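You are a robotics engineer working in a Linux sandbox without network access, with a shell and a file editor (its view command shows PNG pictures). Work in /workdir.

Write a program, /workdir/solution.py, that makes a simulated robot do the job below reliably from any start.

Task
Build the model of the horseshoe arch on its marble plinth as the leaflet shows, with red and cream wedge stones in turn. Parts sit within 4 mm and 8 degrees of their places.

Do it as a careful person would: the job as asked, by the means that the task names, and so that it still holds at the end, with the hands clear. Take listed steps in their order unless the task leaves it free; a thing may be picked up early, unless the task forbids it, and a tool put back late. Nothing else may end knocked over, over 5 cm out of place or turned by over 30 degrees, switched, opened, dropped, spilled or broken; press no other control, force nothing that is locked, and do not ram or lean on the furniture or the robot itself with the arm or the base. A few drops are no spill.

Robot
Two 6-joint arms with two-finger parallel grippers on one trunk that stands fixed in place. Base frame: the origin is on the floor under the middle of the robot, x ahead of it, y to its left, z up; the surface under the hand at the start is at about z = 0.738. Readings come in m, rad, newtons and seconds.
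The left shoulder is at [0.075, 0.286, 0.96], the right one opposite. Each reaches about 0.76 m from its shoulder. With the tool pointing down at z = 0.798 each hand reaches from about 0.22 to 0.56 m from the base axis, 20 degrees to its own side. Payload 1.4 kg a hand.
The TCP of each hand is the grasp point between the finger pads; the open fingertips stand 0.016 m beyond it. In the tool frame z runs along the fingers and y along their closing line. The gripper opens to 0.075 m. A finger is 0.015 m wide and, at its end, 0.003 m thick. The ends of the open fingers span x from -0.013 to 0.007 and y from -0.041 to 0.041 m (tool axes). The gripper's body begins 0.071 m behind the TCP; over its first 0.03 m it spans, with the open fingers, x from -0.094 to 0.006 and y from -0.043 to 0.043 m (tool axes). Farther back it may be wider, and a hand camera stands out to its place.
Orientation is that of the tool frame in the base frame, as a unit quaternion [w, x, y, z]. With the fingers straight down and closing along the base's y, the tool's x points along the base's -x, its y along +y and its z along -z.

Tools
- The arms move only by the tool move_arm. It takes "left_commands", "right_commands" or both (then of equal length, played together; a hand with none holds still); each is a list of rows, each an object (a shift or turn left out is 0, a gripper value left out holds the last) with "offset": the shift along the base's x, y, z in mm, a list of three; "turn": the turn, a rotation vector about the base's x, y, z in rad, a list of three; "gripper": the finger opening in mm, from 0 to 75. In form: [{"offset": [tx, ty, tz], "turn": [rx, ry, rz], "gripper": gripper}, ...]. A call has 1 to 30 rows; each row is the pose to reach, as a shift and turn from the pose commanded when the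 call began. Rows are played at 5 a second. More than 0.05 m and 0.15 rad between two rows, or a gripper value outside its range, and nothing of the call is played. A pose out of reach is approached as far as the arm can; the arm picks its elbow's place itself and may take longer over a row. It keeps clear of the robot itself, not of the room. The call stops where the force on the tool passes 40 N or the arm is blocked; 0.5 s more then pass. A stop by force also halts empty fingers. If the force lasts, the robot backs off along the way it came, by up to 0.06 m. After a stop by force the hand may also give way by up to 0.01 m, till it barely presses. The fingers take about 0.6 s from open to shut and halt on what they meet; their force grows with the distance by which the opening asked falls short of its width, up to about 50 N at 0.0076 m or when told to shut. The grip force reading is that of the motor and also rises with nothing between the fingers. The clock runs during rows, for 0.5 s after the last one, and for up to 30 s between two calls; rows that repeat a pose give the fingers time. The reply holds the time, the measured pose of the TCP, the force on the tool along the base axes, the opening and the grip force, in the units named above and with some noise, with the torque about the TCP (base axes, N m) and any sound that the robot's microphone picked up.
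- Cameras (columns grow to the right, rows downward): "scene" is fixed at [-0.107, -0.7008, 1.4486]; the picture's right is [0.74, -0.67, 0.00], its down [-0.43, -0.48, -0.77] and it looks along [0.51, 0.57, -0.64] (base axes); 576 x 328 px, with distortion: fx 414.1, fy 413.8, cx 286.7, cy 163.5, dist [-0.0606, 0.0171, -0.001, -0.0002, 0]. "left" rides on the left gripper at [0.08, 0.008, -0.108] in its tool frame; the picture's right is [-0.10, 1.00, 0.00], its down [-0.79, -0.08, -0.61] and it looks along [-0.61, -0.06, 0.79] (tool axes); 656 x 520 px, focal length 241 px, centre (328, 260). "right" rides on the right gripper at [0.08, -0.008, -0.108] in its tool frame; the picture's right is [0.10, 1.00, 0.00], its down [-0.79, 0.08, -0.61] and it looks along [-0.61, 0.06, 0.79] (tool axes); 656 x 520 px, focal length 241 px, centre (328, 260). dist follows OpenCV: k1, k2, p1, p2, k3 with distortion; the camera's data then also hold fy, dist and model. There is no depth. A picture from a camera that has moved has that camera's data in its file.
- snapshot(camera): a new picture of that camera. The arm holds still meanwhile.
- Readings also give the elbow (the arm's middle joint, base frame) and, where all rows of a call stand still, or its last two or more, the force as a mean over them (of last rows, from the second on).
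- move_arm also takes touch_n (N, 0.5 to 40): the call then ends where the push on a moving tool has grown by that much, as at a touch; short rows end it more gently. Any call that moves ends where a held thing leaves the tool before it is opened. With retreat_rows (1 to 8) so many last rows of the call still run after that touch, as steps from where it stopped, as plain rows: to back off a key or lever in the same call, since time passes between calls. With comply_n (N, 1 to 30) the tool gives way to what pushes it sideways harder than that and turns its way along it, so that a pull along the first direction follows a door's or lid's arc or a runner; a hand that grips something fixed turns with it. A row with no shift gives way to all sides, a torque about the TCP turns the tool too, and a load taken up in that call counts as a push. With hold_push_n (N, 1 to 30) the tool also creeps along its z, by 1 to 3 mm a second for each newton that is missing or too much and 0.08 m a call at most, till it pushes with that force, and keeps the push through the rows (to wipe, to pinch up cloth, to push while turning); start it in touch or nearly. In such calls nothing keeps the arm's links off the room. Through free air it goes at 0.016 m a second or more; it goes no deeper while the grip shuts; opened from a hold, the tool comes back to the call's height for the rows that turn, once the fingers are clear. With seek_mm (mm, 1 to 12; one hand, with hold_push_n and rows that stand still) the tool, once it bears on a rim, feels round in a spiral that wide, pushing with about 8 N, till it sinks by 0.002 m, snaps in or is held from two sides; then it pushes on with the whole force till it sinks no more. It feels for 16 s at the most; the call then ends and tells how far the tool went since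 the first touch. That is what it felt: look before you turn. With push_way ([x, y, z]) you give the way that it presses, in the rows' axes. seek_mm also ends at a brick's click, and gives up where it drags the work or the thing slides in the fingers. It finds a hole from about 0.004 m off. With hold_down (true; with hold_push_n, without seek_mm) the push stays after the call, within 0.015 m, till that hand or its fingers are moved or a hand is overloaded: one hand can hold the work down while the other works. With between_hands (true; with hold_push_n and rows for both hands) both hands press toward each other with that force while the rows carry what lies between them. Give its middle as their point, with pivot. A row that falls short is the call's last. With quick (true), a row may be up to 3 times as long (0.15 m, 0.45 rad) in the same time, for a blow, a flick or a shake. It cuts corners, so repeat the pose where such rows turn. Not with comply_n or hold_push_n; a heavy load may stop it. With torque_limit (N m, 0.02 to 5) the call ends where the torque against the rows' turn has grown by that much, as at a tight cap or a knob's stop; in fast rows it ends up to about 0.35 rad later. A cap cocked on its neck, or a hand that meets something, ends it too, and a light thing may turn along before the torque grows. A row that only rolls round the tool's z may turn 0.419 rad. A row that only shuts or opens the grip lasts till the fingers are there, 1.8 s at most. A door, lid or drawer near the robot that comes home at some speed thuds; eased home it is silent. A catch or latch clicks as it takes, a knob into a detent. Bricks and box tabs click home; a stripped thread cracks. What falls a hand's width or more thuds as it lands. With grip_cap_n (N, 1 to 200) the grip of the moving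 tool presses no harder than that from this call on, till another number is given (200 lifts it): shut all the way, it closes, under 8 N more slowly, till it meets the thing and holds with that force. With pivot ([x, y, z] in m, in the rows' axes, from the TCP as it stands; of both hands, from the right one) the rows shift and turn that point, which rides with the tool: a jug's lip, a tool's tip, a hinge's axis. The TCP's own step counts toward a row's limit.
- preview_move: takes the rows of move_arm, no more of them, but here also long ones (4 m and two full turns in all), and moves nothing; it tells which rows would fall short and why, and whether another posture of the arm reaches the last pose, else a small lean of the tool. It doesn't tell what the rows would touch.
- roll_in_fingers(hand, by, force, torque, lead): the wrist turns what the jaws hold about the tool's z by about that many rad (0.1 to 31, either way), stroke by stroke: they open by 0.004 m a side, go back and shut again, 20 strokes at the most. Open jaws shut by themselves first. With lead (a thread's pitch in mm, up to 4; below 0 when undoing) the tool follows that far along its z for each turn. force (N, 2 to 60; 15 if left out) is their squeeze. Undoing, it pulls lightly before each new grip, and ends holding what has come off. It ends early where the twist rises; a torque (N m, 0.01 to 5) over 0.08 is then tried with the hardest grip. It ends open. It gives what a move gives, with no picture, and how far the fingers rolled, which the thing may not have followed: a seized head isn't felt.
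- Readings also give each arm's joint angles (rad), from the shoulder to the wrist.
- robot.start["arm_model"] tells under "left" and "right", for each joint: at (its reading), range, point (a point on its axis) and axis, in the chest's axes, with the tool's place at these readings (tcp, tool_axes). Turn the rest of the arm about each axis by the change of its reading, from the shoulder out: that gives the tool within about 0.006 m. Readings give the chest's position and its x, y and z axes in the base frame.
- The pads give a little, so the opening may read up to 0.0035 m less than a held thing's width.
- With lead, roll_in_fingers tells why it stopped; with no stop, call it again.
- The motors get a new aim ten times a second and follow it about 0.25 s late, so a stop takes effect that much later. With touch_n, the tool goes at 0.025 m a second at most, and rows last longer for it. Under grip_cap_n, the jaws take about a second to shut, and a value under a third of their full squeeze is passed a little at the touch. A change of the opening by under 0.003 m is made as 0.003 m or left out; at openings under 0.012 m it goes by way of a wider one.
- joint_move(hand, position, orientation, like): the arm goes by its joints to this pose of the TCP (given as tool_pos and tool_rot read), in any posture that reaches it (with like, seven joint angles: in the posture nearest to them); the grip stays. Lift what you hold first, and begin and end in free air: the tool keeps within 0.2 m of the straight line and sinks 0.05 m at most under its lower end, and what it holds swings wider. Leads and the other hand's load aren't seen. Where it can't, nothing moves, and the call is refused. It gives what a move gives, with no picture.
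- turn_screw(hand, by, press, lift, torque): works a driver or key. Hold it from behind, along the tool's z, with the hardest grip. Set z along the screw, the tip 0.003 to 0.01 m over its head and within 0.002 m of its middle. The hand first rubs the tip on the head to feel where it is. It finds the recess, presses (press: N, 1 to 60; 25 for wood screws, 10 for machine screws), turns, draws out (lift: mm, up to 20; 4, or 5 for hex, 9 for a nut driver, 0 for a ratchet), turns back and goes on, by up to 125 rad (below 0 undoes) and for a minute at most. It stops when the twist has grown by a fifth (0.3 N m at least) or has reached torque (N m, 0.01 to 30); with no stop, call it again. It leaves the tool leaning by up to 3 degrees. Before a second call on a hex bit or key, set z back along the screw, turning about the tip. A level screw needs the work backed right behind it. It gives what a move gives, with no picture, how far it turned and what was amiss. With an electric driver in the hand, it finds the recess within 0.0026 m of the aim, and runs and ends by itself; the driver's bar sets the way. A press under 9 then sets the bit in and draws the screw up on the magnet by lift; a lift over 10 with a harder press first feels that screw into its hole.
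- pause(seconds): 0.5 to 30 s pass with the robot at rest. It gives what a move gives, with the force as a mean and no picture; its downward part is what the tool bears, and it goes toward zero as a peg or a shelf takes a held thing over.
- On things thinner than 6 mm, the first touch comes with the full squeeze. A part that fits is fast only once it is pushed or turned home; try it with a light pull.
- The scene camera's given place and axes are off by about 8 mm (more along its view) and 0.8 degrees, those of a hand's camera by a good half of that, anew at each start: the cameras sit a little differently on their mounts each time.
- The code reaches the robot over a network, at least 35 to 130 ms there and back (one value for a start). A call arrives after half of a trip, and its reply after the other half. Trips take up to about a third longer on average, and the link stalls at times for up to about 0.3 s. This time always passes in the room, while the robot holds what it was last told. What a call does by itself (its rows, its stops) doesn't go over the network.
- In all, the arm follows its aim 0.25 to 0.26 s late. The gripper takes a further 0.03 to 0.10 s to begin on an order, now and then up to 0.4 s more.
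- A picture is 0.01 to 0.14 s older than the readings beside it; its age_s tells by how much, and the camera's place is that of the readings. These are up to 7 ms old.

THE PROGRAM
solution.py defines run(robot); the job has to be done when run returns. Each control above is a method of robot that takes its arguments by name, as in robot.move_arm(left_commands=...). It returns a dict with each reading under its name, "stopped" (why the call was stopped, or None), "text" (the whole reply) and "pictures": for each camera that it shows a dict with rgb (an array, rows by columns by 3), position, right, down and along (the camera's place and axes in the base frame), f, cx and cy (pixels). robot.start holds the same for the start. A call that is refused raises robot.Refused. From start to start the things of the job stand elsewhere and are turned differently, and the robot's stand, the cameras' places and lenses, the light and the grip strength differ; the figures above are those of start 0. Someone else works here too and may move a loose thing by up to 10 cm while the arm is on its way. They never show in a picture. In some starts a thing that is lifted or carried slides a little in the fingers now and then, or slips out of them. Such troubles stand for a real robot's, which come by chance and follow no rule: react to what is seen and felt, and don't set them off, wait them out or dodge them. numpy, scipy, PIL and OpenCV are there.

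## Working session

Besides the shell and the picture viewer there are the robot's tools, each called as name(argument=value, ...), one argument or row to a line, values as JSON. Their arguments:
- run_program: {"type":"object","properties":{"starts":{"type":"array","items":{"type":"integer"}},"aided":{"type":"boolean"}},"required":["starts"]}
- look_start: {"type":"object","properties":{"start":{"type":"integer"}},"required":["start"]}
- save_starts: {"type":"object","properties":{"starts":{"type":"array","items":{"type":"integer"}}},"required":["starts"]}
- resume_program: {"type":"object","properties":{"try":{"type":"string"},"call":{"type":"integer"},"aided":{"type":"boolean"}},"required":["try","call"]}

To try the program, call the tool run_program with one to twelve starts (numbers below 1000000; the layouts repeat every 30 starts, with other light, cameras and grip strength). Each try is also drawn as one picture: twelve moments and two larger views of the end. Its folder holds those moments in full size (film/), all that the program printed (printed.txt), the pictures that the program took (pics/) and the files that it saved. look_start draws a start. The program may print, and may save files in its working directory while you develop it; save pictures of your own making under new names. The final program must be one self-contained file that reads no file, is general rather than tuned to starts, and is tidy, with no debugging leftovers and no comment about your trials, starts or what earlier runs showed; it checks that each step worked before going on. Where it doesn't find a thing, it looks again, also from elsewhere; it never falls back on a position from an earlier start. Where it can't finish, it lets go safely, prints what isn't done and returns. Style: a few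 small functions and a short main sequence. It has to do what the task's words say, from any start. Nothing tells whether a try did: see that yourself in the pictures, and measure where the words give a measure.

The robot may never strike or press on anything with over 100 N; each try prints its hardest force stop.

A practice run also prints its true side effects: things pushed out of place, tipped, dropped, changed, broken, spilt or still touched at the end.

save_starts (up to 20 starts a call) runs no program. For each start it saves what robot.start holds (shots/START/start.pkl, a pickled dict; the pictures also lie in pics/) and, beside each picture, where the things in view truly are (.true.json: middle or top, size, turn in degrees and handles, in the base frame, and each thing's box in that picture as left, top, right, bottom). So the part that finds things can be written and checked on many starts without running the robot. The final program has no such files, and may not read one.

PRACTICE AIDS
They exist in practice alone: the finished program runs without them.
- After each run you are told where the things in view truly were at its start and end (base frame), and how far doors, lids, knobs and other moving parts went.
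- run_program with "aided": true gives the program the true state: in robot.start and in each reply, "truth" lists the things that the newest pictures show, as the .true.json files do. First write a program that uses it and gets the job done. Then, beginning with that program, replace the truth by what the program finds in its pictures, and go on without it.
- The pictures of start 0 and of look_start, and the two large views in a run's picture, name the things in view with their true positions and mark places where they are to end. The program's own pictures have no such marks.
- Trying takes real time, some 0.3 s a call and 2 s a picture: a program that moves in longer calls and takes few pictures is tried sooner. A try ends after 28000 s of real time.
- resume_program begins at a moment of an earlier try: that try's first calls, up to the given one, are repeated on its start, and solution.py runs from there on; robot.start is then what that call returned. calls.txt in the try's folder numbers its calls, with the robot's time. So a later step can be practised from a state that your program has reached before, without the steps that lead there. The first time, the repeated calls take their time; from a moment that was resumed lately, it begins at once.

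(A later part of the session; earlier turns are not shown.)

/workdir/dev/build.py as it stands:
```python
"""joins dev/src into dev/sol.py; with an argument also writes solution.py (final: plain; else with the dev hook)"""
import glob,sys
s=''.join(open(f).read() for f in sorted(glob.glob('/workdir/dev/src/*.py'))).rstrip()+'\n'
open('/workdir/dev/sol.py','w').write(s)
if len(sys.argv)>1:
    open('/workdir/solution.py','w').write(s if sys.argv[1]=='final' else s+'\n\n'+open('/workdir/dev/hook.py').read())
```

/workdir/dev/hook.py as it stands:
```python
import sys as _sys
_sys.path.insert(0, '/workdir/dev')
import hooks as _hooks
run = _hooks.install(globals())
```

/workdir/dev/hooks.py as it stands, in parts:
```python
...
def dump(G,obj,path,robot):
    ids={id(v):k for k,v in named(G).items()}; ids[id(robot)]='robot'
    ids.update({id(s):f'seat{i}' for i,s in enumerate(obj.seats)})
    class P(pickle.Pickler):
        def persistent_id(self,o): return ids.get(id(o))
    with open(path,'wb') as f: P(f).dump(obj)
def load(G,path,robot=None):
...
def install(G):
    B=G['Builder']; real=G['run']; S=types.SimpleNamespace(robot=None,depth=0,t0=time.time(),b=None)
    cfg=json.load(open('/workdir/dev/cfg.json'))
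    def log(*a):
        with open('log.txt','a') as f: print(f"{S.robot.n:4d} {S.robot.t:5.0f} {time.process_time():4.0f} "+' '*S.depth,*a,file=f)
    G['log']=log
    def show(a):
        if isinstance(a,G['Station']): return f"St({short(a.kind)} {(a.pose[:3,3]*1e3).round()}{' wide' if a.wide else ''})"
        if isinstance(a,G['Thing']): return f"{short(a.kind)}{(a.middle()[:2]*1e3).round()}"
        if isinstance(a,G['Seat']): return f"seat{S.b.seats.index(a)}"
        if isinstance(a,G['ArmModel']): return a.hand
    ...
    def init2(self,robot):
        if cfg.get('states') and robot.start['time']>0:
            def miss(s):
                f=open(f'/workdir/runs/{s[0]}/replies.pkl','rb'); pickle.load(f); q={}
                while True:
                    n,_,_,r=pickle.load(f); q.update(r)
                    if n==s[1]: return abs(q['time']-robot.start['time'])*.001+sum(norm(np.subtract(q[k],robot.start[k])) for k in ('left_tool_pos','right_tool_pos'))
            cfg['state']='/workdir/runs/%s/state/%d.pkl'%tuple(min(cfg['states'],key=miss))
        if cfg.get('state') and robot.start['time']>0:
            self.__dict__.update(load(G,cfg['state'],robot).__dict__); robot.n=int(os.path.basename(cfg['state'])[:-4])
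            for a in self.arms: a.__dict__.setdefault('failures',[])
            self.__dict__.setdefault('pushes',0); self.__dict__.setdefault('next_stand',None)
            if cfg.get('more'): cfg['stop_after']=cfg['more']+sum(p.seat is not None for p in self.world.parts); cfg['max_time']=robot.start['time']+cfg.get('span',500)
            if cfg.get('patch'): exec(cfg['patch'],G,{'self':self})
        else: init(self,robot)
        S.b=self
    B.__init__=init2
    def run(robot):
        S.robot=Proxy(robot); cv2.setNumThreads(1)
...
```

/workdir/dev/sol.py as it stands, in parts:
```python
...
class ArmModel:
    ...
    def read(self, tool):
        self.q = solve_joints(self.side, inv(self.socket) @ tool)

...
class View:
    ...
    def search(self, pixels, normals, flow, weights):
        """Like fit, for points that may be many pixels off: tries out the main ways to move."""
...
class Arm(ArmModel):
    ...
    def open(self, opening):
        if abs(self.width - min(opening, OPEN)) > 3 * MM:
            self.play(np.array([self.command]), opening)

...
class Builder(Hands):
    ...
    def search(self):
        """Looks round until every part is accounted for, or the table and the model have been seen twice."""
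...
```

run_program(
  starts=[200,201,202,203,204,205,206,207,208,209,210,211],
)

```text
start 200: the program ran to its end; ended at 1545 s after 737 calls; force stops 0; side effects: none; picture: runs/037_start200/film.png
truly, at the start (base frame, m): marble plinth middle [0.474, -0.055, 0.819], turned -94.0 degrees; column foot middle [0.288, -0.106, 0.747], turned -61.0 degrees; column shaft middle [0.491, 0.166, 0.774], turned 149.0 degrees; column capital middle [0.456, 0.353, 0.751], turned 163.0 degrees; springer block middle [0.445, 0.425, 0.757], turned -152.0 degrees; column foot middle [0.289, -0.418, 0.747], turned -165.0 degrees; column shaft middle [0.379, -0.167, 0.774], turned 2.0 degrees; column capital middle [0.433, -0.412, 0.751], turned 7.0 degrees; springer block middle [0.596, -0.456, 0.757], turned -18.0 degrees; tympanum panel middle [0.39, 0.212, 0.784], turned -2.0 degrees; red wedge stone middle [0.338, 0.106, 0.752], turned -99.0 degrees; cream wedge stone middle [0.393, -0.25, 0.752], turned -65.0 degrees; red wedge stone middle [0.591, 0.202, 0.752], turned -62.0 degrees; cream wedge stone middle [0.366, -0.334, 0.752], turned -116.0 degrees; red wedge stone middle [0.353, -0.087, 0.752], turned -82.0 degrees; cream wedge stone middle [0.395, 0.084, 0.752], turned -89.0 degrees
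truly, at the end (base frame, m): marble plinth middle [0.474, -0.055, 0.819], turned -94.0 degrees; column foot middle [0.478, 0.017, 0.769], turned 85.0 degrees; column shaft middle [0.478, 0.018, 0.812], turned 136.0 degrees; column capital middle [0.478, 0.017, 0.859], turned 97.0 degrees; springer block middle [0.478, 0.013, 0.889], turned 87.0 degrees; column foot middle [0.469, -0.126, 0.769], turned -138.0 degrees; column shaft middle [0.47, -0.126, 0.812], turned 4.0 degrees; column capital middle [0.469, -0.127, 0.859], turned 47.0 degrees; springer block middle [0.47, -0.122, 0.889], turned -94.0 degrees; tympanum panel middle [0.474, -0.055, 0.924], turned -93.0 degrees; red wedge stone middle [0.476, -0.007, 0.963], turned -93.0 degrees; cream wedge stone middle [0.478, 0.01, 0.944], turned 87.0 degrees; red wedge stone middle [0.478, 0.02, 0.92], turned -93.0 degrees; cream wedge stone middle [0.471, -0.12, 0.944], turned -93.0 degrees; red wedge stone middle [0.472, -0.103, 0.963], turned -93.0 degrees; cream wedge stone middle [0.473, -0.081, 0.976], turned 87.0 degrees
Setback: a pose was out of reach
Setback: the red wedge stone slipped out of the fingers
The arch is built.

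start 201: the program ran to its end; ended at 2717 s after 1185 calls; force stops 0; side effects: none; picture: runs/037_start201/film.png
truly, at the start (base frame, m): marble plinth middle [0.496, -0.044, 0.826], turned -101.0 degrees; column foot middle [0.416, 0.283, 0.754], turned -69.0 degrees; column shaft middle [0.526, 0.35, 0.781], turned -64.0 degrees; column capital middle [0.429, 0.183, 0.758], turned -64.0 degrees; springer block middle [0.713, 0.264, 0.764], turned -145.0 degrees; column foot middle [0.37, -0.399, 0.754], turned -61.0 degrees; column shaft middle [0.591, -0.063, 0.781], turned -122.0 degrees; column capital middle [0.633, -0.336, 0.758], turned -171.0 degrees; springer block middle [0.474, -0.29, 0.764], turned 59.0 degrees; tympanum panel middle [0.533, 0.288, 0.791], turned 173.0 degrees; red wedge stone middle [0.34, 0.152, 0.759], turned -100.0 degrees; cream wedge stone middle [0.417, -0.24, 0.759], turned -104.0 degrees; red wedge stone middle [0.582, 0.222, 0.759], turned -89.0 degrees; cream wedge stone middle [0.456, -0.398, 0.759], turned -124.0 degrees; red wedge stone middle [0.34, -0.099, 0.759], turned -94.0 degrees; cream wedge stone middle [0.4, 0.105, 0.759], turned -126.0 degrees
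truly, at the end (base frame, m): marble plinth middle [0.496, -0.044, 0.826], turned -101.0 degrees; column shaft middle [0.51, 0.027, 0.819], turned -59.0 degrees; column capital middle [0.51, 0.027, 0.866], turned -75.0 degrees; springer block middle [0.483, -0.111, 0.896], turned -101.0 degrees; column foot middle [0.482, -0.115, 0.776], turned -164.0 degrees; column shaft middle [0.482, -0.115, 0.819], turned -108.0 degrees; column capital middle [0.482, -0.115, 0.866], turned -86.0 degrees; springer block middle [0.509, 0.022, 0.896], turned 79.0 degrees; tympanum panel middle [0.496, -0.044, 0.931], turned 79.0 degrees; red wedge stone middle [0.51, 0.028, 0.927], turned -101.0 degrees; cream wedge stone middle [0.483, -0.108, 0.95], turned -101.0 degrees; red wedge stone middle [0.486, -0.091, 0.97], turned 79.0 degrees; cream wedge stone middle [0.5, -0.02, 0.983], turned 79.0 degrees; red wedge stone middle [0.482, -0.118, 0.927], turned -101.0 degrees; cream wedge stone middle [0.49, -0.07, 0.983], turned -101.0 degrees; red wedge stone middle [0.496, -0.045, 0.988], turned 79.0 degrees
Setback: the column capital slipped out of the fingers
Setback: the cream wedge stone is not where it was
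Setback: the red wedge stone slipped out of the fingers
Setback: the red wedge stone is not where it was
Setback: the red wedge stone is not where it was
Setback: the red wedge stone does not show where it was
Setback: the red wedge stone is not where it was
Setback: the red wedge stone is not where it was
Setback: the cream wedge stone slipped out of the fingers
The arch is built.

start 202: the program ran to its end; ended at 1152 s after 550 calls; force stops 0; side effects: none; picture: runs/037_start202/film.png
truly, at the start (base frame, m): marble plinth middle [0.476, 0.008, 0.824], turned -86.0 degrees; column foot middle [0.605, 0.139, 0.752], turned -124.0 degrees; column shaft middle [0.475, 0.489, 0.779], turned -159.0 degrees; column capital middle [0.627, 0.432, 0.756], turned 61.0 degrees; springer block middle [0.468, 0.362, 0.762], turned 2.0 degrees; column foot middle [0.603, 0.007, 0.752], turned -14.0 degrees; column shaft middle [0.666, -0.254, 0.779], turned -137.0 degrees; column capital middle [0.474, -0.354, 0.756], turned 91.0 degrees; springer block middle [0.589, -0.367, 0.762], turned 2.0 degrees; tympanum panel middle [0.364, 0.316, 0.788], turned -116.0 degrees; red wedge stone middle [0.335, 0.104, 0.757], turned -83.0 degrees; cream wedge stone middle [0.468, -0.217, 0.757], turned -85.0 degrees; red wedge stone middle [0.528, 0.276, 0.757], turned -58.0 degrees; cream wedge stone middle [0.522, -0.181, 0.757], turned -93.0 degrees; red wedge stone middle [0.358, -0.088, 0.757], turned -117.0 degrees; cream wedge stone middle [0.489, 0.2, 0.757], turned -98.0 degrees
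truly, at the end (base frame, m): marble plinth middle [0.476, 0.008, 0.824], turned -86.0 degrees; column foot middle [0.471, 0.08, 0.774], turned -151.0 degrees; column shaft middle [0.47, 0.08, 0.817], turned -177.0 degrees; column capital middle [0.47, 0.08, 0.864], turned 29.0 degrees; springer block middle [0.482, -0.06, 0.894], turned -85.0 degrees; column foot middle [0.481, -0.063, 0.774], turned 18.0 degrees; column shaft middle [0.481, -0.064, 0.817], turned -106.0 degrees; column capital middle [0.482, -0.064, 0.864], turned 138.0 degrees; springer block middle [0.47, 0.075, 0.894], turned 95.0 degrees; tympanum panel middle [0.477, 0.007, 0.928], turned 95.0 degrees; red wedge stone middle [0.471, 0.08, 0.925], turned -85.0 degrees; cream wedge stone middle [0.481, -0.057, 0.948], turned -86.0 degrees; red wedge stone middle [0.476, 0.007, 0.985], turned 94.0 degrees; cream wedge stone middle [0.474, 0.033, 0.981], turned 94.0 degrees; red wedge stone middle [0.48, -0.04, 0.968], turned -85.0 degrees; cream wedge stone middle [0.471, 0.072, 0.949], turned -86.0 degrees
Setback: the column shaft slipped out of the fingers
Setback: the column capital is not where it was
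Setback: the springer block slid in the fingers
Setback: the red wedge stone slipped out of the fingers
The arch is built.

start 203: the program ran to its end; ended at 1294 s after 605 calls; force stops 0; side effects: none; picture: runs/037_start203/film.png
truly, at the start (base frame, m): marble plinth middle [0.458, 0.051, 0.815], turned -90.0 degrees; column foot middle [0.35, 0.177, 0.743], turned -170.0 degrees; column shaft middle [0.548, 0.119, 0.77], turned 108.0 degrees; column capital middle [0.232, 0.393, 0.747], turned 74.0 degrees; springer block middle [0.54, 0.412, 0.753], turned 134.0 degrees; column foot middle [0.489, -0.138, 0.743], turned -86.0 degrees; column shaft middle [0.482, -0.31, 0.77], turned 77.0 degrees; column capital middle [0.328, -0.091, 0.747], turned -59.0 degrees; springer block middle [0.546, -0.326, 0.753], turned -57.0 degrees; tympanum panel middle [0.379, 0.36, 0.779], turned -170.0 degrees; red wedge stone middle [0.289, 0.272, 0.747], turned -93.0 degrees; cream wedge stone middle [0.392, -0.17, 0.747], turned -69.0 degrees; red wedge stone middle [0.49, 0.242, 0.747], turned -54.0 degrees; cream wedge stone middle [0.291, -0.25, 0.747], turned -75.0 degrees; red wedge stone middle [0.295, 0.01, 0.747], turned -85.0 degrees; cream wedge stone middle [0.358, 0.261, 0.747], turned -127.0 degrees
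truly, at the end (base frame, m): marble plinth middle [0.458, 0.051, 0.815], turned -90.0 degrees; column foot middle [0.458, 0.123, 0.765], turned 60.0 degrees; column shaft middle [0.458, 0.124, 0.808], turned 96.0 degrees; column capital middle [0.457, -0.021, 0.855], turned 72.0 degrees; springer block middle [0.458, 0.119, 0.885], turned 90.0 degrees; column foot middle [0.458, -0.02, 0.765], turned 155.0 degrees; column shaft middle [0.457, -0.021, 0.808], turned 111.0 degrees; column capital middle [0.458, 0.124, 0.855], turned -30.0 degrees; springer block middle [0.457, -0.016, 0.885], turned -90.0 degrees; tympanum panel middle [0.457, 0.051, 0.919], turned 90.0 degrees; red wedge stone middle [0.456, 0.003, 0.959], turned 90.0 degrees; cream wedge stone middle [0.457, 0.025, 0.972], turned -90.0 degrees; red wedge stone middle [0.458, 0.124, 0.915], turned -90.0 degrees; cream wedge stone middle [0.457, 0.076, 0.972], turned 90.0 degrees; red wedge stone middle [0.457, -0.023, 0.915], turned -90.0 degrees; cream wedge stone middle [0.456, -0.014, 0.939], turned 90.0 degrees
Setback: the red wedge stone is not on its seat
Setback: the cream wedge stone slipped out of the fingers
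Setback: the cream wedge stone slipped out of the fingers
Setback: the cream wedge stone is not where it was
The arch is built.

start 204: the program ran to its end; ended at 1120 s after 528 calls; force stops 0; side effects: none; picture: runs/037_start204/film.png
truly, at the start (base frame, m): marble plinth middle [0.483, -0.076, 0.813], turned -84.0 degrees; column foot middle [0.373, 0.273, 0.741], turned -141.0 degrees; column shaft middle [0.443, 0.221, 0.768], turned 25.0 degrees; column capital middle [0.572, 0.123, 0.745], turned 116.0 degrees; springer block middle [0.361, 0.363, 0.751], turned 26.0 degrees; column foot middle [0.434, -0.449, 0.741], turned -145.0 degrees; column shaft middle [0.511, -0.253, 0.768], turned 77.0 degrees; column capital middle [0.624, -0.403, 0.745], turned -141.0 degrees; springer block middle [0.423, -0.534, 0.751], turned -116.0 degrees; tympanum panel middle [0.264, 0.313, 0.777], turned 84.0 degrees; red wedge stone middle [0.414, 0.111, 0.746], turned -112.0 degrees; cream wedge stone middle [0.375, -0.226, 0.746], turned -58.0 degrees; red wedge stone middle [0.474, 0.148, 0.746], turned -70.0 degrees; cream wedge stone middle [0.411, -0.362, 0.746], turned -122.0 degrees; red wedge stone middle [0.381, -0.065, 0.746], turned -87.0 degrees; cream wedge stone middle [0.294, 0.049, 0.746], turned -113.0 degrees
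truly, at the end (base frame, m): marble plinth middle [0.483, -0.076, 0.813], turned -84.0 degrees; column foot middle [0.476, -0.005, 0.763], turned 44.0 degrees; column shaft middle [0.475, -0.004, 0.806], turned 4.0 degrees; column capital middle [0.475, -0.004, 0.853], turned 97.0 degrees; springer block middle [0.476, -0.009, 0.883], turned 97.0 degrees; column foot middle [0.492, -0.148, 0.763], turned -64.0 degrees; column shaft middle [0.491, -0.148, 0.806], turned 91.0 degrees; column capital middle [0.491, -0.148, 0.853], turned -89.0 degrees; springer block middle [0.49, -0.143, 0.883], turned -83.0 degrees; tympanum panel middle [0.483, -0.076, 0.918], turned 96.0 degrees; red wedge stone middle [0.487, -0.124, 0.957], turned 96.0 degrees; cream wedge stone middle [0.476, -0.013, 0.938], turned 96.0 degrees; red wedge stone middle [0.475, -0.003, 0.914], turned -84.0 degrees; cream wedge stone middle [0.489, -0.14, 0.938], turned -84.0 degrees; red wedge stone middle [0.478, -0.029, 0.957], turned 96.0 degrees; cream wedge stone middle [0.48, -0.051, 0.97], turned -85.0 degrees
The arch is built.

start 205: the program ran to its end; ended at 1227 s after 574 calls; force stops 0; side effects: none; picture: runs/037_start205/film.png
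truly, at the start (base frame, m): marble plinth middle [0.488, 0.065, 0.815], turned -92.0 degrees; column foot middle [0.544, 0.559, 0.743], turned 123.0 degrees; column shaft middle [0.403, 0.186, 0.77], turned 7.0 degrees; column capital middle [0.368, 0.25, 0.747], turned -1.0 degrees; springer block middle [0.59, 0.224, 0.753], turned -152.0 degrees; column foot middle [0.549, -0.331, 0.743], turned 179.0 degrees; column shaft middle [0.348, -0.26, 0.77], turned -156.0 degrees; column capital middle [0.457, -0.201, 0.747], turned 86.0 degrees; springer block middle [0.584, -0.065, 0.753], turned -167.0 degrees; tympanum panel middle [0.535, 0.411, 0.78], turned 159.0 degrees; red wedge stone middle [0.436, 0.331, 0.748], turned -90.0 degrees; cream wedge stone middle [0.477, -0.121, 0.748], turned -69.0 degrees; red wedge stone middle [0.6, 0.297, 0.748], turned -85.0 degrees; cream wedge stone middle [0.389, -0.097, 0.748], turned -70.0 degrees; red wedge stone middle [0.393, 0.038, 0.748], turned -82.0 degrees; cream wedge stone middle [0.459, 0.237, 0.748], turned -103.0 degrees
truly, at the end (base frame, m): marble plinth middle [0.488, 0.065, 0.815], turned -92.0 degrees; column foot middle [0.491, 0.137, 0.765], turned 60.0 degrees; column shaft middle [0.491, 0.138, 0.808], turned 16.0 degrees; column capital middle [0.49, 0.137, 0.855], turned 27.0 degrees; springer block middle [0.49, 0.133, 0.885], turned 87.0 degrees; column foot middle [0.485, -0.007, 0.765], turned 89.0 degrees; column shaft middle [0.484, -0.007, 0.808], turned 158.0 degrees; column capital middle [0.484, -0.007, 0.855], turned 102.0 degrees; springer block middle [0.485, -0.003, 0.885], turned -92.0 degrees; tympanum panel middle [0.487, 0.065, 0.92], turned 88.0 degrees; red wedge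 stone middle [0.488, 0.113, 0.959], turned -92.0 degrees; cream wedge stone middle [0.487, 0.091, 0.972], turned 88.0 degrees; red wedge stone middle [0.486, 0.065, 0.977], turned 89.0 degrees; cream wedge stone middle [0.484, 0.001, 0.94], turned -92.0 degrees; red wedge stone middle [0.489, 0.139, 0.916], turned 88.0 degrees; cream wedge stone middle [0.485, 0.04, 0.972], turned 88.0 degrees
Setback: the red wedge stone slipped out of the fingers
The arch is built.

start 206: the program ran to its end; ended at 1256 s after 631 calls; force stops 0; side effects: none; picture: runs/037_start206/film.png
truly, at the start (base frame, m): marble plinth middle [0.46, 0.018, 0.812], turned -89.0 degrees; column foot middle [0.278, 0.117, 0.74], turned -109.0 degrees; column shaft middle [0.596, 0.4, 0.767], turned -144.0 degrees; column capital middle [0.429, 0.295, 0.744], turned 176.0 degrees; springer block middle [0.555, 0.179, 0.75], turned 167.0 degrees; column foot middle [0.573, -0.323, 0.74], turned 58.0 degrees; column shaft middle [0.343, -0.107, 0.767], turned -104.0 degrees; column capital middle [0.346, -0.274, 0.744], turned 86.0 degrees; springer block middle [0.437, -0.426, 0.75], turned -13.0 degrees; tympanum panel middle [0.634, 0.285, 0.777], turned 109.0 degrees; red wedge stone middle [0.276, 0.195, 0.745], turned -71.0 degrees; cream wedge stone middle [0.406, -0.161, 0.745], turned -86.0 degrees; red wedge stone middle [0.494, 0.288, 0.745], turned -88.0 degrees; cream wedge stone middle [0.421, -0.319, 0.745], turned -69.0 degrees; red wedge stone middle [0.287, -0.049, 0.745], turned -106.0 degrees; cream wedge stone middle [0.344, 0.234, 0.745], turned -72.0 degrees
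truly, at the end (base frame, m): marble plinth middle [0.46, 0.018, 0.812], turned -89.0 degrees; column foot middle [0.46, 0.09, 0.762], turned 85.0 degrees; column shaft middle [0.459, 0.09, 0.805], turned 170.0 degrees; column capital middle [0.459, 0.09, 0.852], turned 145.0 degrees; springer block middle [0.459, 0.086, 0.882], turned 91.0 degrees; column foot middle [0.46, -0.054, 0.762], turned 93.0 degrees; column shaft middle [0.461, -0.054, 0.805], turned -111.0 degrees; column capital middle [0.46, -0.055, 0.852], turned -179.0 degrees; springer block middle [0.46, -0.05, 0.882], turned -91.0 degrees; tympanum panel middle [0.46, 0.018, 0.917], turned 91.0 degrees; red wedge stone middle [0.46, 0.019, 0.974], turned 91.0 degrees; cream wedge stone middle [0.46, -0.047, 0.937], turned -90.0 degrees; red wedge stone middle [0.459, 0.094, 0.913], turned -88.0 degrees; cream wedge stone middle [0.459, 0.044, 0.969], turned 91.0 degrees; red wedge stone middle [0.461, -0.057, 0.913], turned -90.0 degrees; cream wedge stone middle [0.46, 0.082, 0.936], turned -88.0 degrees
The arch is built.

start 207: the program ran to its end; ended at 1494 s after 702 calls; force stops 0; side effects: none; picture: runs/037_start207/film.png
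truly, at the start (base frame, m): marble plinth middle [0.492, 0.126, 0.828], turned -93.0 degrees; column foot middle [0.591, 0.064, 0.756], turned -77.0 degrees; column shaft middle [0.542, 0.533, 0.783], turned 172.0 degrees; column capital middle [0.629, 0.552, 0.76], turned 0.0 degrees; springer block middle [0.455, 0.367, 0.766], turned -177.0 degrees; column foot middle [0.376, -0.196, 0.756], turned -136.0 degrees; column shaft middle [0.654, 0.159, 0.783], turned -174.0 degrees; column capital middle [0.611, -0.193, 0.76], turned -139.0 degrees; springer block middle [0.416, -0.296, 0.766], turned 99.0 degrees; tympanum panel middle [0.433, 0.517, 0.792], turned -121.0 degrees; red wedge stone middle [0.377, 0.329, 0.761], turned -86.0 degrees; cream wedge stone middle [0.445, -0.056, 0.761], turned -96.0 degrees; red wedge stone middle [0.661, 0.376, 0.761], turned -79.0 degrees; cream wedge stone middle [0.457, -0.145, 0.761], turned -99.0 degrees; red wedge stone middle [0.362, 0.057, 0.761], turned -82.0 degrees; cream wedge stone middle [0.531, 0.312, 0.761], turned -92.0 degrees
truly, at the end (base frame, m): marble plinth middle [0.455, 0.13, 0.828], turned -86.0 degrees; column foot middle [0.45, 0.201, 0.778], turned -64.0 degrees; column shaft middle [0.45, 0.202, 0.821], turned 116.0 degrees; column capital middle [0.45, 0.202, 0.868], turned -42.0 degrees; springer block middle [0.45, 0.197, 0.898], turned 93.0 degrees; column foot middle [0.459, 0.057, 0.778], turned -163.0 degrees; column shaft middle [0.459, 0.058, 0.821], turned 175.0 degrees; column capital middle [0.46, 0.057, 0.868], turned -102.0 degrees; springer block middle [0.459, 0.062, 0.898], turned -86.0 degrees; tympanum panel middle [0.454, 0.13, 0.933], turned 94.0 degrees;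 red wedge stone middle [0.448, 0.204, 0.929], turned -86.0 degrees; cream wedge stone middle [0.456, 0.104, 0.985], turned -86.0 degrees; red wedge stone middle [0.454, 0.131, 0.99], turned 94.0 degrees; cream wedge stone middle [0.452, 0.156, 0.985], turned 94.0 degrees; red wedge stone middle [0.457, 0.082, 0.972], turned -86.0 degrees; cream wedge stone middle [0.449, 0.194, 0.952], turned -86.0 degrees
Setback: the cream wedge stone slipped out of the fingers
Setback: the red wedge stone is not where it was
The arch is built.

start 208: the program ran to its end; ended at 1425 s after 654 calls; force stops 0; side effects: none; picture: runs/037_start208/film.png
truly, at the start (base frame, m): marble plinth middle [0.483, -0.019, 0.821], turned -97.0 degrees; column foot middle [0.736, 0.287, 0.749], turned 162.0 degrees; column shaft middle [0.63, 0.017, 0.776], turned 77.0 degrees; column capital middle [0.559, 0.182, 0.753], turned 122.0 degrees; springer block middle [0.362, 0.263, 0.759], turned -29.0 degrees; column foot middle [0.612, -0.047, 0.749], turned 66.0 degrees; column shaft middle [0.497, -0.265, 0.776], turned -17.0 degrees; column capital middle [0.761, -0.378, 0.753], turned -22.0 degrees; springer block middle [0.63, -0.281, 0.759], turned -93.0 degrees; tympanum panel middle [0.483, 0.375, 0.785], turned -104.0 degrees; red wedge stone middle [0.335, 0.193, 0.754], turned -94.0 degrees; cream wedge stone middle [0.421, -0.192, 0.754], turned -102.0 degrees; red wedge stone middle [0.551, 0.273, 0.754], turned -64.0 degrees; cream wedge stone middle [0.473, -0.345, 0.754], turned -67.0 degrees; red wedge stone middle [0.384, -0.04, 0.754], turned -80.0 degrees; cream wedge stone middle [0.341, 0.125, 0.754], turned -60.0 degrees
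truly, at the end (base frame, m): marble plinth middle [0.483, -0.019, 0.821], turned -97.0 degrees; column foot middle [0.491, 0.052, 0.771], turned 136.0 degrees; column shaft middle [0.491, 0.053, 0.814], turned 99.0 degrees; column capital middle [0.491, 0.052, 0.861], turned 115.0 degrees; springer block middle [0.491, 0.048, 0.891], turned 83.0 degrees; column foot middle [0.474, -0.091, 0.771], turned 47.0 degrees; column shaft middle [0.474, -0.09, 0.814], turned -4.0 degrees; column capital middle [0.474, -0.09, 0.861], turned 50.0 degrees; springer block middle [0.474, -0.087, 0.891], turned -97.0 degrees; tympanum panel middle [0.482, -0.02, 0.926], turned 83.0 degrees; red wedge stone middle [0.491, 0.054, 0.922], turned -96.0 degrees; cream wedge stone middle [0.475, -0.084, 0.946], turned -97.0 degrees; red wedge stone middle [0.478, -0.067, 0.965], turned 83.0 degrees; cream wedge stone middle [0.489, 0.044, 0.945], turned 84.0 degrees; red wedge stone middle [0.482, -0.02, 0.982], turned 83.0 degrees; cream wedge stone middle [0.48, -0.045, 0.978], turned -97.0 degrees
Setback: the column capital slid in the fingers
Setback: the red wedge stone slipped out of the fingers
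Setback: the red wedge stone slipped out of the fingers
Setback: the red wedge stone is not where it was
The arch is built.

start 209: the program ran to its end; ended at 1305 s after 594 calls; force stops 0; side effects: none; picture: runs/037_start209/film.png
truly, at the start (base frame, m): marble plinth middle [0.483, 0.071, 0.82], turned -85.0 degrees; column foot middle [0.627, 0.095, 0.748], turned 114.0 degrees; column shaft middle [0.301, 0.334, 0.775], turned 150.0 degrees; column capital middle [0.486, 0.439, 0.752], turned -114.0 degrees; springer block middle [0.559, 0.491, 0.758], turned 36.0 degrees; column foot middle [0.606, -0.004, 0.748], turned 72.0 degrees; column shaft middle [0.512, -0.201, 0.775], turned 81.0 degrees; column capital middle [0.401, -0.242, 0.752], turned -109.0 degrees; springer block middle [0.741, -0.235, 0.758], turned -57.0 degrees; tympanum panel middle [0.414, 0.341, 0.784], turned 10.0 degrees; red wedge stone middle [0.341, 0.258, 0.753], turned -75.0 degrees; cream wedge stone middle [0.417, -0.129, 0.753], turned -101.0 degrees; red wedge stone middle [0.509, 0.264, 0.753], turned -122.0 degrees; cream wedge stone middle [0.48, -0.29, 0.753], turned -89.0 degrees; red wedge stone middle [0.33, -0.003, 0.753], turned -92.0 degrees; cream wedge stone middle [0.334, 0.169, 0.753], turned -106.0 degrees
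truly, at the end (base frame, m): marble plinth middle [0.483, 0.071, 0.82], turned -85.0 degrees; column foot middle [0.477, 0.143, 0.77], turned 152.0 degrees; column shaft middle [0.476, 0.143, 0.813], turned -170.0 degrees; column capital middle [0.476, 0.143, 0.86], turned -156.0 degrees; springer block middle [0.488, 0.003, 0.89], turned -85.0 degrees; column foot middle [0.489, -0.001, 0.77], turned 93.0 degrees; column shaft middle [0.488, -0.001, 0.813], turned 97.0 degrees; column capital middle [0.489, -0.001, 0.86], turned -119.0 degrees; springer block middle [0.477, 0.139, 0.89], turned 94.0 degrees; tympanum panel middle [0.482, 0.071, 0.925], turned -85.0 degrees; red wedge stone middle [0.476, 0.146, 0.921], turned -85.0 degrees; cream wedge stone middle [0.484, 0.045, 0.977], turned 95.0 degrees; red wedge stone middle [0.482, 0.072, 0.982], turned 95.0 degrees; cream wedge stone middle [0.479, 0.097, 0.977], turned 95.0 degrees; red wedge stone middle [0.489, -0.003, 0.921], turned -85.0 degrees; cream wedge stone middle [0.476, 0.136, 0.944], turned -85.0 degrees
Setback: the column foot does not show where it was
Setback: the red wedge stone is not where it was
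The arch is built.

start 210: the program ran to its end; ended at 1074 s after 503 calls; force stops 0; side effects: none; picture: runs/037_start210/film.png
truly, at the start (base frame, m): marble plinth middle [0.475, -0.041, 0.817], turned 88.0 degrees; column foot middle [0.228, 0.153, 0.745], turned -4.0 degrees; column shaft middle [0.297, -0.111, 0.772], turned -164.0 degrees; column capital middle [0.319, 0.173, 0.749], turned 177.0 degrees; springer block middle [0.588, 0.163, 0.755], turned 98.0 degrees; column foot middle [0.558, -0.441, 0.745], turned -87.0 degrees; column shaft middle [0.418, -0.517, 0.772], turned -31.0 degrees; column capital middle [0.407, -0.227, 0.749], turned -112.0 degrees; springer block middle [0.375, -0.37, 0.755], turned -90.0 degrees; tympanum panel middle [0.506, 0.279, 0.781], turned 20.0 degrees; red wedge stone middle [0.243, 0.079, 0.749], turned -70.0 degrees; cream wedge stone middle [0.338, -0.203, 0.749], turned -78.0 degrees; red wedge stone middle [0.481, 0.166, 0.749], turned -64.0 degrees; cream wedge stone middle [0.337, -0.277, 0.749], turned -79.0 degrees; red wedge stone middle [0.361, -0.052, 0.749], turned -58.0 degrees; cream wedge stone middle [0.387, 0.066, 0.749], turned -92.0 degrees
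truly, at the end (base frame, m): marble plinth middle [0.475, -0.041, 0.817], turned 88.0 degrees; column foot middle [0.477, 0.031, 0.767], turned 140.0 degrees; column shaft middle [0.473, -0.113, 0.81], turned 116.0 degrees; column capital middle [0.477, 0.031, 0.857], turned -131.0 degrees; springer block middle [0.477, 0.027, 0.887], turned 88.0 degrees; column foot middle [0.472, -0.113, 0.767], turned 167.0 degrees; column shaft middle [0.477, 0.031, 0.81], turned 49.0 degrees; column capital middle [0.472, -0.113, 0.857], turned -99.0 degrees; springer block middle [0.473, -0.109, 0.887], turned -91.0 degrees; tympanum panel middle [0.474, -0.041, 0.921], turned -92.0 degrees; red wedge stone middle [0.476, 0.007, 0.961], turned -91.0 degrees; cream wedge stone middle [0.475, -0.015, 0.974], turned 88.0 degrees; red wedge stone middle [0.476, 0.032, 0.917], turned -91.0 degrees; cream wedge stone middle [0.473, -0.105, 0.941], turned -92.0 degrees; red wedge stone middle [0.472, -0.088, 0.961], turned -92.0 degrees; cream wedge stone middle [0.473, -0.066, 0.974], turned 88.0 degrees
The arch is built.

start 211: the program ran to its end; ended at 1118 s after 520 calls; force stops 0; side effects: none; picture: runs/037_start211/film.png
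truly, at the start (base frame, m): marble plinth middle [0.447, -0.021, 0.812], turned -95.0 degrees; column foot middle [0.582, 0.044, 0.74], turned -99.0 degrees; column shaft middle [0.546, 0.324, 0.767], turned 74.0 degrees; column capital middle [0.48, 0.362, 0.744], turned -179.0 degrees; springer block middle [0.611, 0.193, 0.75], turned 98.0 degrees; column foot middle [0.51, -0.407, 0.74], turned 81.0 degrees; column shaft middle [0.37, -0.371, 0.767], turned -121.0 degrees; column capital middle [0.514, -0.343, 0.744], turned 96.0 degrees; springer block middle [0.372, -0.453, 0.75], turned -112.0 degrees; tympanum panel middle [0.325, 0.33, 0.776], turned 11.0 degrees; red wedge stone middle [0.313, 0.151, 0.745], turned -74.0 degrees; cream wedge stone middle [0.44, -0.251, 0.745], turned -57.0 degrees; red wedge stone middle [0.55, 0.225, 0.745], turned -90.0 degrees; cream wedge stone middle [0.311, -0.282, 0.745], turned -117.0 degrees; red wedge stone middle [0.341, -0.132, 0.745], turned -100.0 degrees; cream wedge stone middle [0.384, 0.208, 0.745], turned -118.0 degrees
truly, at the end (base frame, m): marble plinth middle [0.447, -0.021, 0.812], turned -95.0 degrees; column foot middle [0.454, 0.051, 0.762], turned -89.0 degrees; column shaft middle [0.454, 0.05, 0.805], turned 32.0 degrees; column capital middle [0.454, 0.05, 0.852], turned 163.0 degrees; springer block middle [0.453, 0.046, 0.882], turned 85.0 degrees; column foot middle [0.44, -0.093, 0.762], turned -92.0 degrees; column shaft middle [0.441, -0.093, 0.805], turned -81.0 degrees; column capital middle [0.44, -0.093, 0.852], turned 133.0 degrees; springer block middle [0.441, -0.089, 0.882], turned -95.0 degrees; tympanum panel middle [0.447, -0.022, 0.917], turned 85.0 degrees;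 red wedge stone middle [0.454, 0.051, 0.913], turned -96.0 degrees; cream wedge stone middle [0.448, 0.003, 0.969], turned 85.0 degrees; red wedge stone middle [0.442, -0.07, 0.956], turned 85.0 degrees; cream wedge stone middle [0.441, -0.086, 0.937], turned -95.0 degrees; red wedge stone middle [0.441, -0.096, 0.913], turned -95.0 degrees; cream wedge stone middle [0.444, -0.048, 0.969], turned 85.0 degrees
Setback: the column foot slipped out of the fingers
The arch is built.
```

```bash
cd /workdir; cp solution.py tmp/solution_037.py; ls runs/037_start201 runs/037_start201/film; ls runs/037_start201/pics | tail -4; tail -3 runs/037_start201/calls.txt | cut -c1-250; grep -rl "truly" runs/037_start201 | head
```

```text
runs/037_start201:
calls.txt
film
film.png
pics
printed.txt
solution.py

runs/037_start201/film:
00_0s.png
01_69s.png
02_131s.png
03_252s.png
04_395s.png
05_617s.png
06_896s.png
07_1125s.png
08_1393s.png
09_1812s.png
10_2242s.png
11_2717s.png
996_right.json
996_right.png
999_right.json
999_right.png
1183 2712.5 s move_arm
1184 2716.9 s move_arm
1185 2717.0 s snapshot
runs/037_start201/solution.py
```

View /workdir/runs/037_start201/film.png

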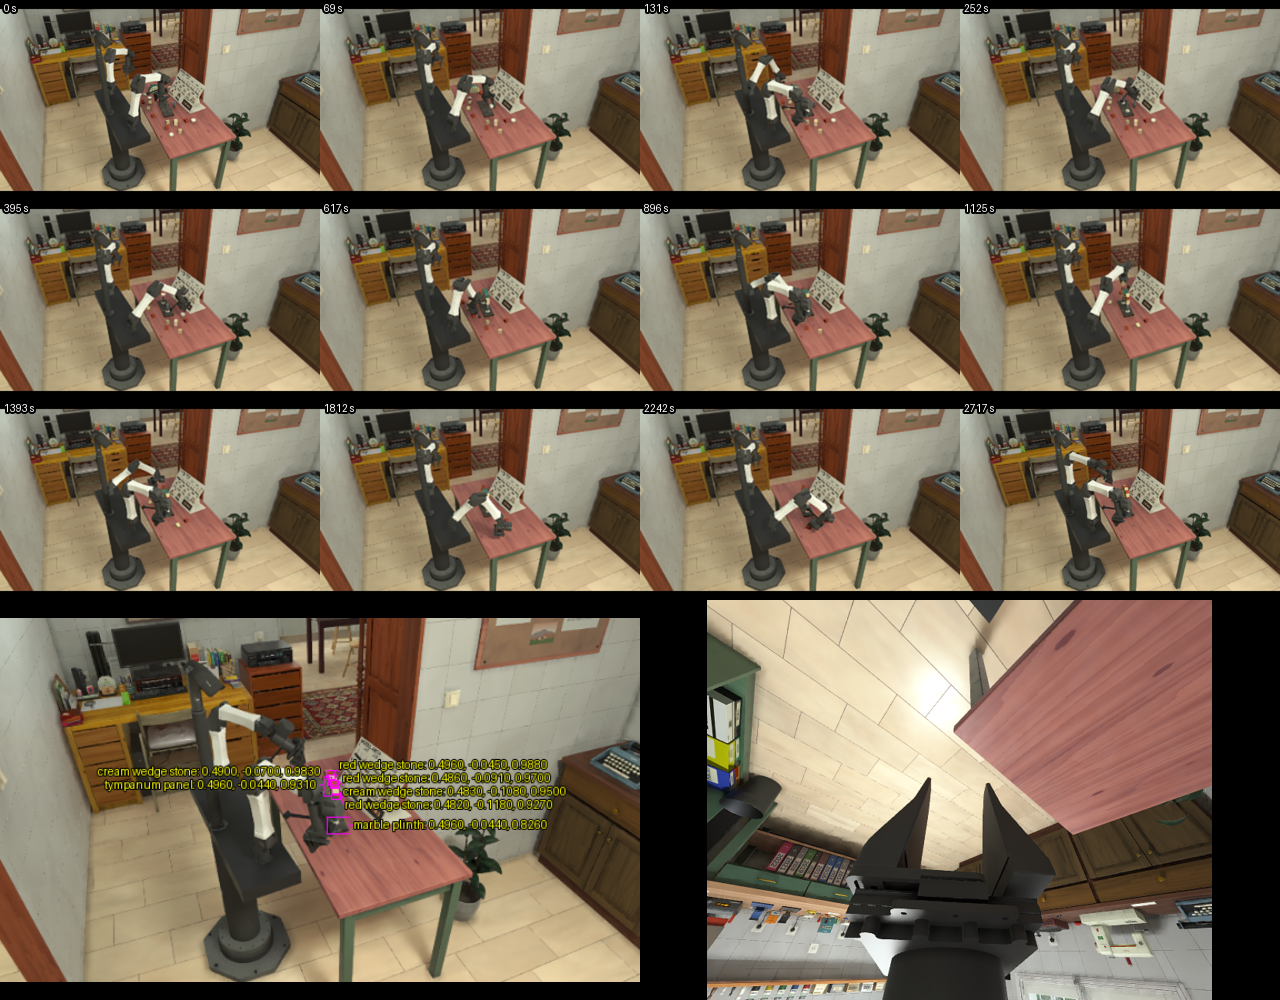

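```bash
cd /workdir/dev; export OMP_NUM_THREADS=1; cat > et.py <<'E'
"""end truth check: lines 'start: px py pz turn; K x y z turn; ...' in mm, K in s t r c"""
import sys,numpy as np
N={'s':[(67.5,150)],'t':[(0,184.4)],'r':[(73,180.4),(47.6,224.3),(0,241.6)],'c':[(64.2,204.5),(25.3,237.1)]}
for l in sys.stdin:
    n,l=l.split(':'); p,*R=l.split(';'); p=np.array(p.split(),float); a=np.radians(p[3]); out=[]
    for r in R:
        k,*v=r.split(); v=np.array(v,float); d=v[:3]-p[:3]
        x,y,z=d[0]*np.cos(a)+d[1]*np.sin(a),-d[0]*np.sin(a)+d[1]*np.cos(a),d[2]+80
        out.append((min(np.linalg.norm([abs(x)-u,y,z-w]) for u,w in N[k]),abs((v[3]-p[3]+90)%180-90),k))
    print(n,'worst %.1f mm (%s), %d deg'%(max(out)[0],max(out)[2],max(o[1] for o in out)))
E
python et.py <<'E'
200: 474 -55 819 -94;s 478 13 889 87;s 470 -122 889 -94;t 474 -55 924 -93;r 476 -7 963 -93;c 478 10 944 87;r 478 20 920 -93;c 471 -120 944 -93;r 472 -103 963 -93;c 473 -81 976 87
201: 496 -44 826 -101;s 483 -111 896 -101;s 509 22 896 79;t 496 -44 931 79;r 510 28 927 -101;c 483 -108 950 -101;r 486 -91 970 79;c 500 -20 983 79;r 482 -118 927 -101;c 490 -70 983 -101;r 496 -45 988 79
202: 476 8 824 -86;s 482 -60 894 -85;s 470 75 894 95;t 477 7 928 95;r 471 80 925 -85;c 481 -57 948 -86;r 476 7 985 94;c 474 33 981 94;r 480 -40 968 -85;c 471 72 949 -86
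203: 458 51 815 -90;s 458 119 885 90;s 457 -16 885 -90;t 457 51 919 90;r 456 3 959 90;c 457 25 972 -90;r 458 124 915 -90;c 457 76 972 90;r 457 -23 915 -90;c 456 -14 939 90
204: 483 -76 813 -84;s 476 -9 883 97;s 490 -143 883 -83;t 483 -76 918 96;r 487 -124 957 96;c 476 -13 938 96;r 475 -3 914 -84;c 489 -140 938 -84;r 478 -29 957 96;c 480 -51 970 -85
205: 488 65 815 -92;s 490 133 885 87;s 485 -3 885 -92;t 487 65 920 88;r 488 113 959 -92;c 487 91 972 88;r 486 65 977 89;c 484 1 940 -92;r 489 139 916 88;c 485 40 972 88
206: 460 18 812 -89;s 459 86 882 91;s 460 -50 882 -91;t 460 18 917 91;r 460 19 974 91;c 460 -47 937 -90;r 459 94 913 -88;c 459 44 969 91;r 461 -57 913 -90;c 460 82 936 -88
207: 455 130 828 -86;s 450 197 898 93;s 459 62 898 -86;t 454 130 933 94;r 448 204 929 -86;c 456 104 985 -86;r 454 131 990 94;c 452 156 985 94;r 457 82 972 -86;c 449 194 952 -86
208: 483 -19 821 -97;s 491 48 891 83;s 474 -87 891 -97;t 482 -20 926 83;r 491 54 922 -96;c 475 -84 946 -97;r 478 -67 965 83;c 489 44 945 84;r 482 -20 982 83;c 480 -45 978 -97
209: 483 71 820 -85;s 488 3 890 -85;s 477 139 890 94;t 482 71 925 -85;r 476 146 921 -85;c 484 45 977 95;r 482 72 982 95;c 479 97 977 95;r 489 -3 921 -85;c 476 136 944 -85
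210: 475 -41 817 88;s 477 27 887 88;s 473 -109 887 -91;t 474 -41 921 -92;r 476 7 961 -91;c 475 -15 974 88;r 476 32 917 -91;c 473 -105 941 -92;r 472 -88 961 -92;c 473 -66 974 88
211: 447 -21 812 -95;s 453 46 882 85;s 441 -89 882 -95;t 447 -22 917 85;r 454 51 913 -96;c 448 3 969 85;r 442 -70 956 85;c 441 -86 937 -95;r 441 -96 913 -95;c 444 -48 969 85
E
cat > ends.py <<'E'
"""montage of each try's last close-up"""
import sys,glob,cv2,numpy as np
ims=[]
for d in sorted(glob.glob(f'/workdir/runs/{sys.argv[1]}_*')):
    f=max(glob.glob(d+'/pics/*.png'),key=lambda f:int(f.split('/')[-1].split('_')[0]))
    im=cv2.resize(cv2.imread(f)[70:330,208:448],None,fx=1.35,fy=1.35,interpolation=cv2.INTER_CUBIC)
    cv2.putText(im,d.split('start')[-1],(4,18),0,.6,(0,255,0),2); ims.append(im)
ims+=[0*ims[0]]*(-len(ims)%4)
cv2.imwrite('/workdir/tmp/m.png',np.vstack([np.hstack(ims[i:i+4]) for i in range(0,len(ims),4)]))
E
python ends.py 037
```

```text
200 worst 2.5 mm (r), 1 deg
201 worst 2.4 mm (r), 0 deg
202 worst 1.5 mm (t), 1 deg
203 worst 2.2 mm (c), 0 deg
204 worst 1.2 mm (r), 1 deg
205 worst 2.1 mm (c), 1 deg
206 worst 3.1 mm (r), 2 deg
207 worst 2.3 mm (r), 1 deg
208 worst 2.0 mm (c), 1 deg
209 worst 2.4 mm (r), 1 deg
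210 worst 1.6 mm (r), 1 deg
211 worst 2.4 mm (r), 1 deg
```

View /workdir/tmp/m.png

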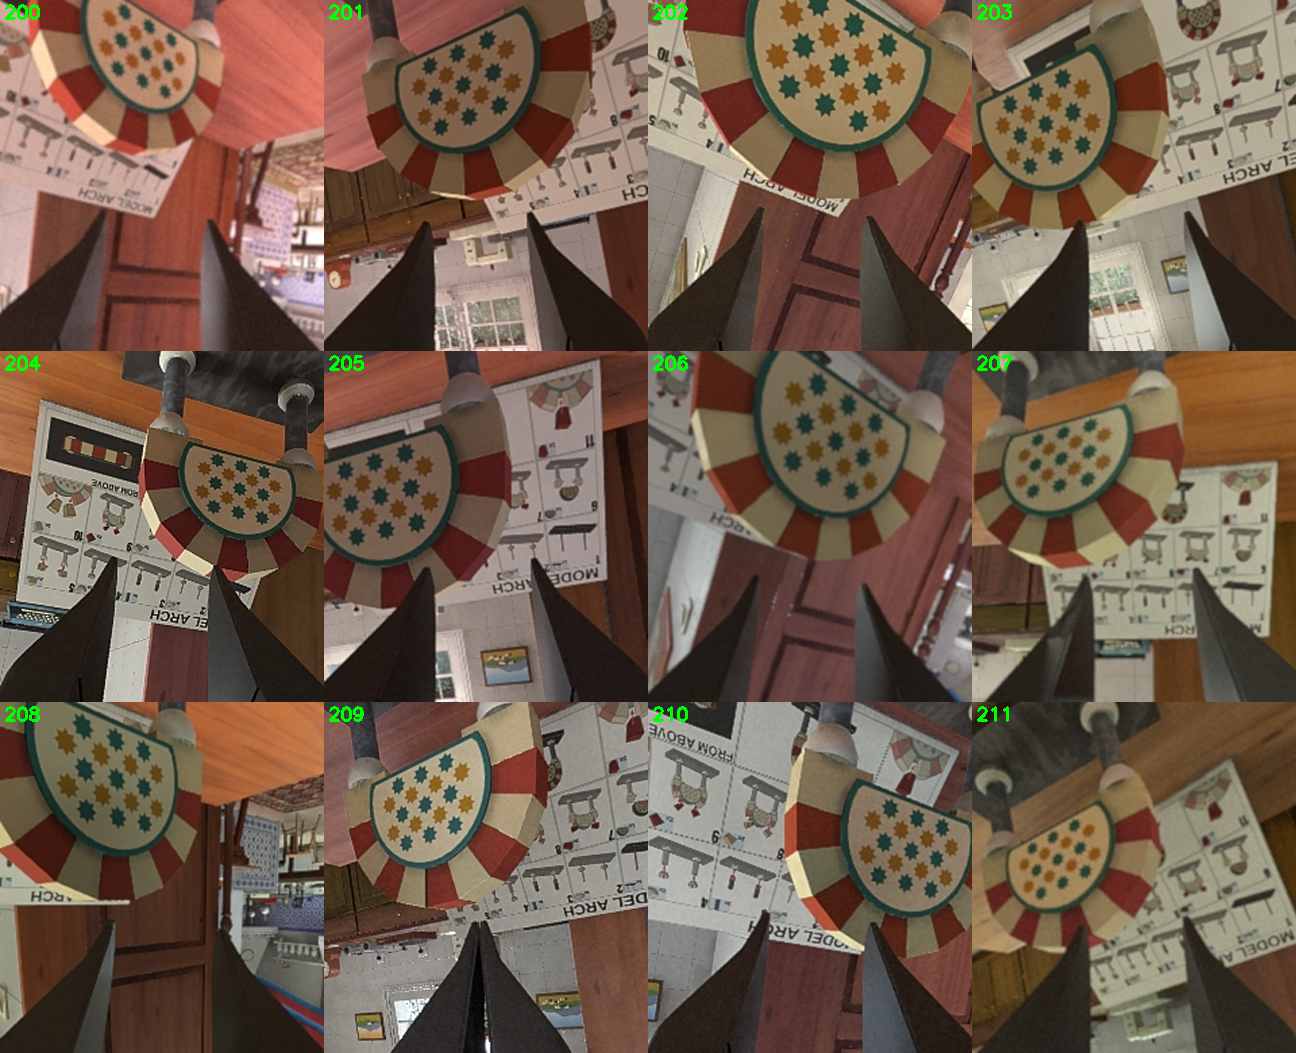

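```bash
cd /workdir/dev; export OMP_NUM_THREADS=1; python - <<'E'
import glob,re,collections
C=collections.Counter(); 
for f in sorted(glob.glob('/workdir/runs/02[1-4]_*/log.txt')):
    L=[l for l in open(f) if re.search(r'place St|advance_to|-> (True|False)|SETBACK|== advance|DEV DROP',l)]
    i=0
    while i<len(L):
        m=re.search(r'place St\((foot|shaft|capital|springer)',L[i])
        if m:
            j=i+1; seq=[]
            while j<len(L) and '== advance' not in L[j] and 'place St' not in L[j]: seq.append(L[j]); j+=1
            adv=[(k,re.search(r'\[\s*\S+\s+\S+\s+(\S+?)\.?\]',s).group(1)) for k,s in enumerate(seq) if 'advance_to' in s]
            if adv and not any('SETBACK' in s for s in seq):
                k,z=adv[-1]; ok='True' in seq[k+1]
                C[m.group(1),z,ok]+=1
                if not ok: print(f.split('/')[-2],L[i].split()[0],m.group(1),z)
        i+=1
for k in sorted(C): print(k,C[k])
E
python t5.py all 2>&1 | grep start103
```

```text
('capital', '1', True) 60
('foot', '2', True) 29
('foot', '20', True) 26
('foot', '35', True) 9
('shaft', '1', True) 60
('springer', '1', True) 60
024_start103 100 DEV foot [489.  -7. 927.] -> [499.  -3. 763.] local [-72.   1.  30.] t 0
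024_start103 121 DEV shaf [ 495. -144.  966.] -> [ 498. -147.  806.] local [72. -0. 73.] t 0
024_start103 238 DEV spri [497.   2. 954.] -> [676. 112. 748.] local [-187.  178.   15.] t 90
024_start103 368 DEV crea [ 498. -155.  973.] -> [ 688. -137.  752.] local [ 62. 190.  19.] t 0
024_start103 447 DEV crea [486. 144. 796.] -> [489. 142. 782.] local [-217.   -9.   49.] t 80
024_start103 527 DEV red  [ 438. -130. 1057.] -> [ 420. -180.  748.] local [105. -78.  15.] t 90
024_start103 587 DEV crea [488. 141. 934.] -> [474. 141. 745.] local [-216.  -24.   12.] t 80
```

```bash
cd /workdir/dev; export OMP_NUM_THREADS=1; python - <<'E'
import json
s=open('hooks.py').read()
s=s.replace("        else: init(self,robot)\n","        else:\n            init(self,robot)\n            if cfg.get('patch'): exec(cfg['patch'],G,{'self':self})\n")
open('hooks.py','w').write(s)
c=json.load(open('cfg.json'))
for k in ('states','more','span'): c.pop(k)
json.dump(c,open('cfg0.json','w'))
c.update(stop_after=2,patch="for s in self.seats[:2]: s.ways=s.ways[-1:]")
json.dump(c,open('cfg.json','w'))
E
python build.py x
```

```text
(no output)
```

run_program(
  starts=[103],
  aided=true,
)

```text
start 103: the program ran to its end; ended at 260 s after 115 calls; force stops 0; side effects: none; picture: runs/038_start103/film.png
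truly, at the start (base frame, m): marble plinth middle [0.517, -0.072, 0.813], turned -85.0 degrees; column foot middle [0.638, 0.109, 0.741], turned -142.0 degrees; column shaft middle [0.546, 0.121, 0.768], turned 10.0 degrees; column capital middle [0.576, 0.301, 0.745], turned 172.0 degrees; springer block middle [0.65, 0.348, 0.751], turned 144.0 degrees; column foot middle [0.55, -0.258, 0.741], turned 20.0 degrees; column shaft middle [0.417, -0.418, 0.768], turned 126.0 degrees; column capital middle [0.65, -0.249, 0.745], turned 33.0 degrees; springer block middle [0.546, -0.45, 0.751], turned 109.0 degrees; tympanum panel middle [0.368, 0.309, 0.777], turned -146.0 degrees; red wedge stone middle [0.38, 0.123, 0.745], turned -60.0 degrees; cream wedge stone middle [0.499, -0.325, 0.745], turned -103.0 degrees; red wedge stone middle [0.587, 0.215, 0.745], turned -56.0 degrees; cream wedge stone middle [0.472, -0.249, 0.745], turned -59.0 degrees; red wedge stone middle [0.405, -0.156, 0.745], turned -57.0 degrees; cream wedge stone middle [0.491, 0.142, 0.745], turned -78.0 degrees
truly, at the end (base frame, m): marble plinth middle [0.497, -0.076, 0.813], turned -91.0 degrees; column foot middle [0.498, -0.003, 0.763], turned -158.0 degrees; column shaft middle [0.546, 0.121, 0.768], turned 10.0 degrees; springer block middle [0.65, 0.348, 0.751], turned 144.0 degrees; column foot middle [0.496, -0.148, 0.763], turned 22.0 degrees; column shaft middle [0.417, -0.418, 0.768], turned 126.0 degrees; column capital middle [0.65, -0.249, 0.745], turned 33.0 degrees; springer block middle [0.546, -0.45, 0.751], turned 109.0 degrees; tympanum panel middle [0.368, 0.309, 0.777], turned -146.0 degrees; red wedge stone middle [0.38, 0.123, 0.745], turned -60.0 degrees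; cream wedge stone middle [0.499, -0.325, 0.745], turned -103.0 degrees; red wedge stone middle [0.587, 0.215, 0.745], turned -56.0 degrees; cream wedge stone middle [0.472, -0.249, 0.745], turned -59.0 degrees; red wedge stone middle [0.405, -0.156, 0.745], turned -57.0 degrees; cream wedge stone middle [0.491, 0.142, 0.745], turned -78.0 degrees; red wedge stone middle [0.579, -0.345, 0.745], turned -107.0 degrees
0 setbacks; calls 115 pics 37 cpu 42 MB 265 real 241; stopped by dev
```

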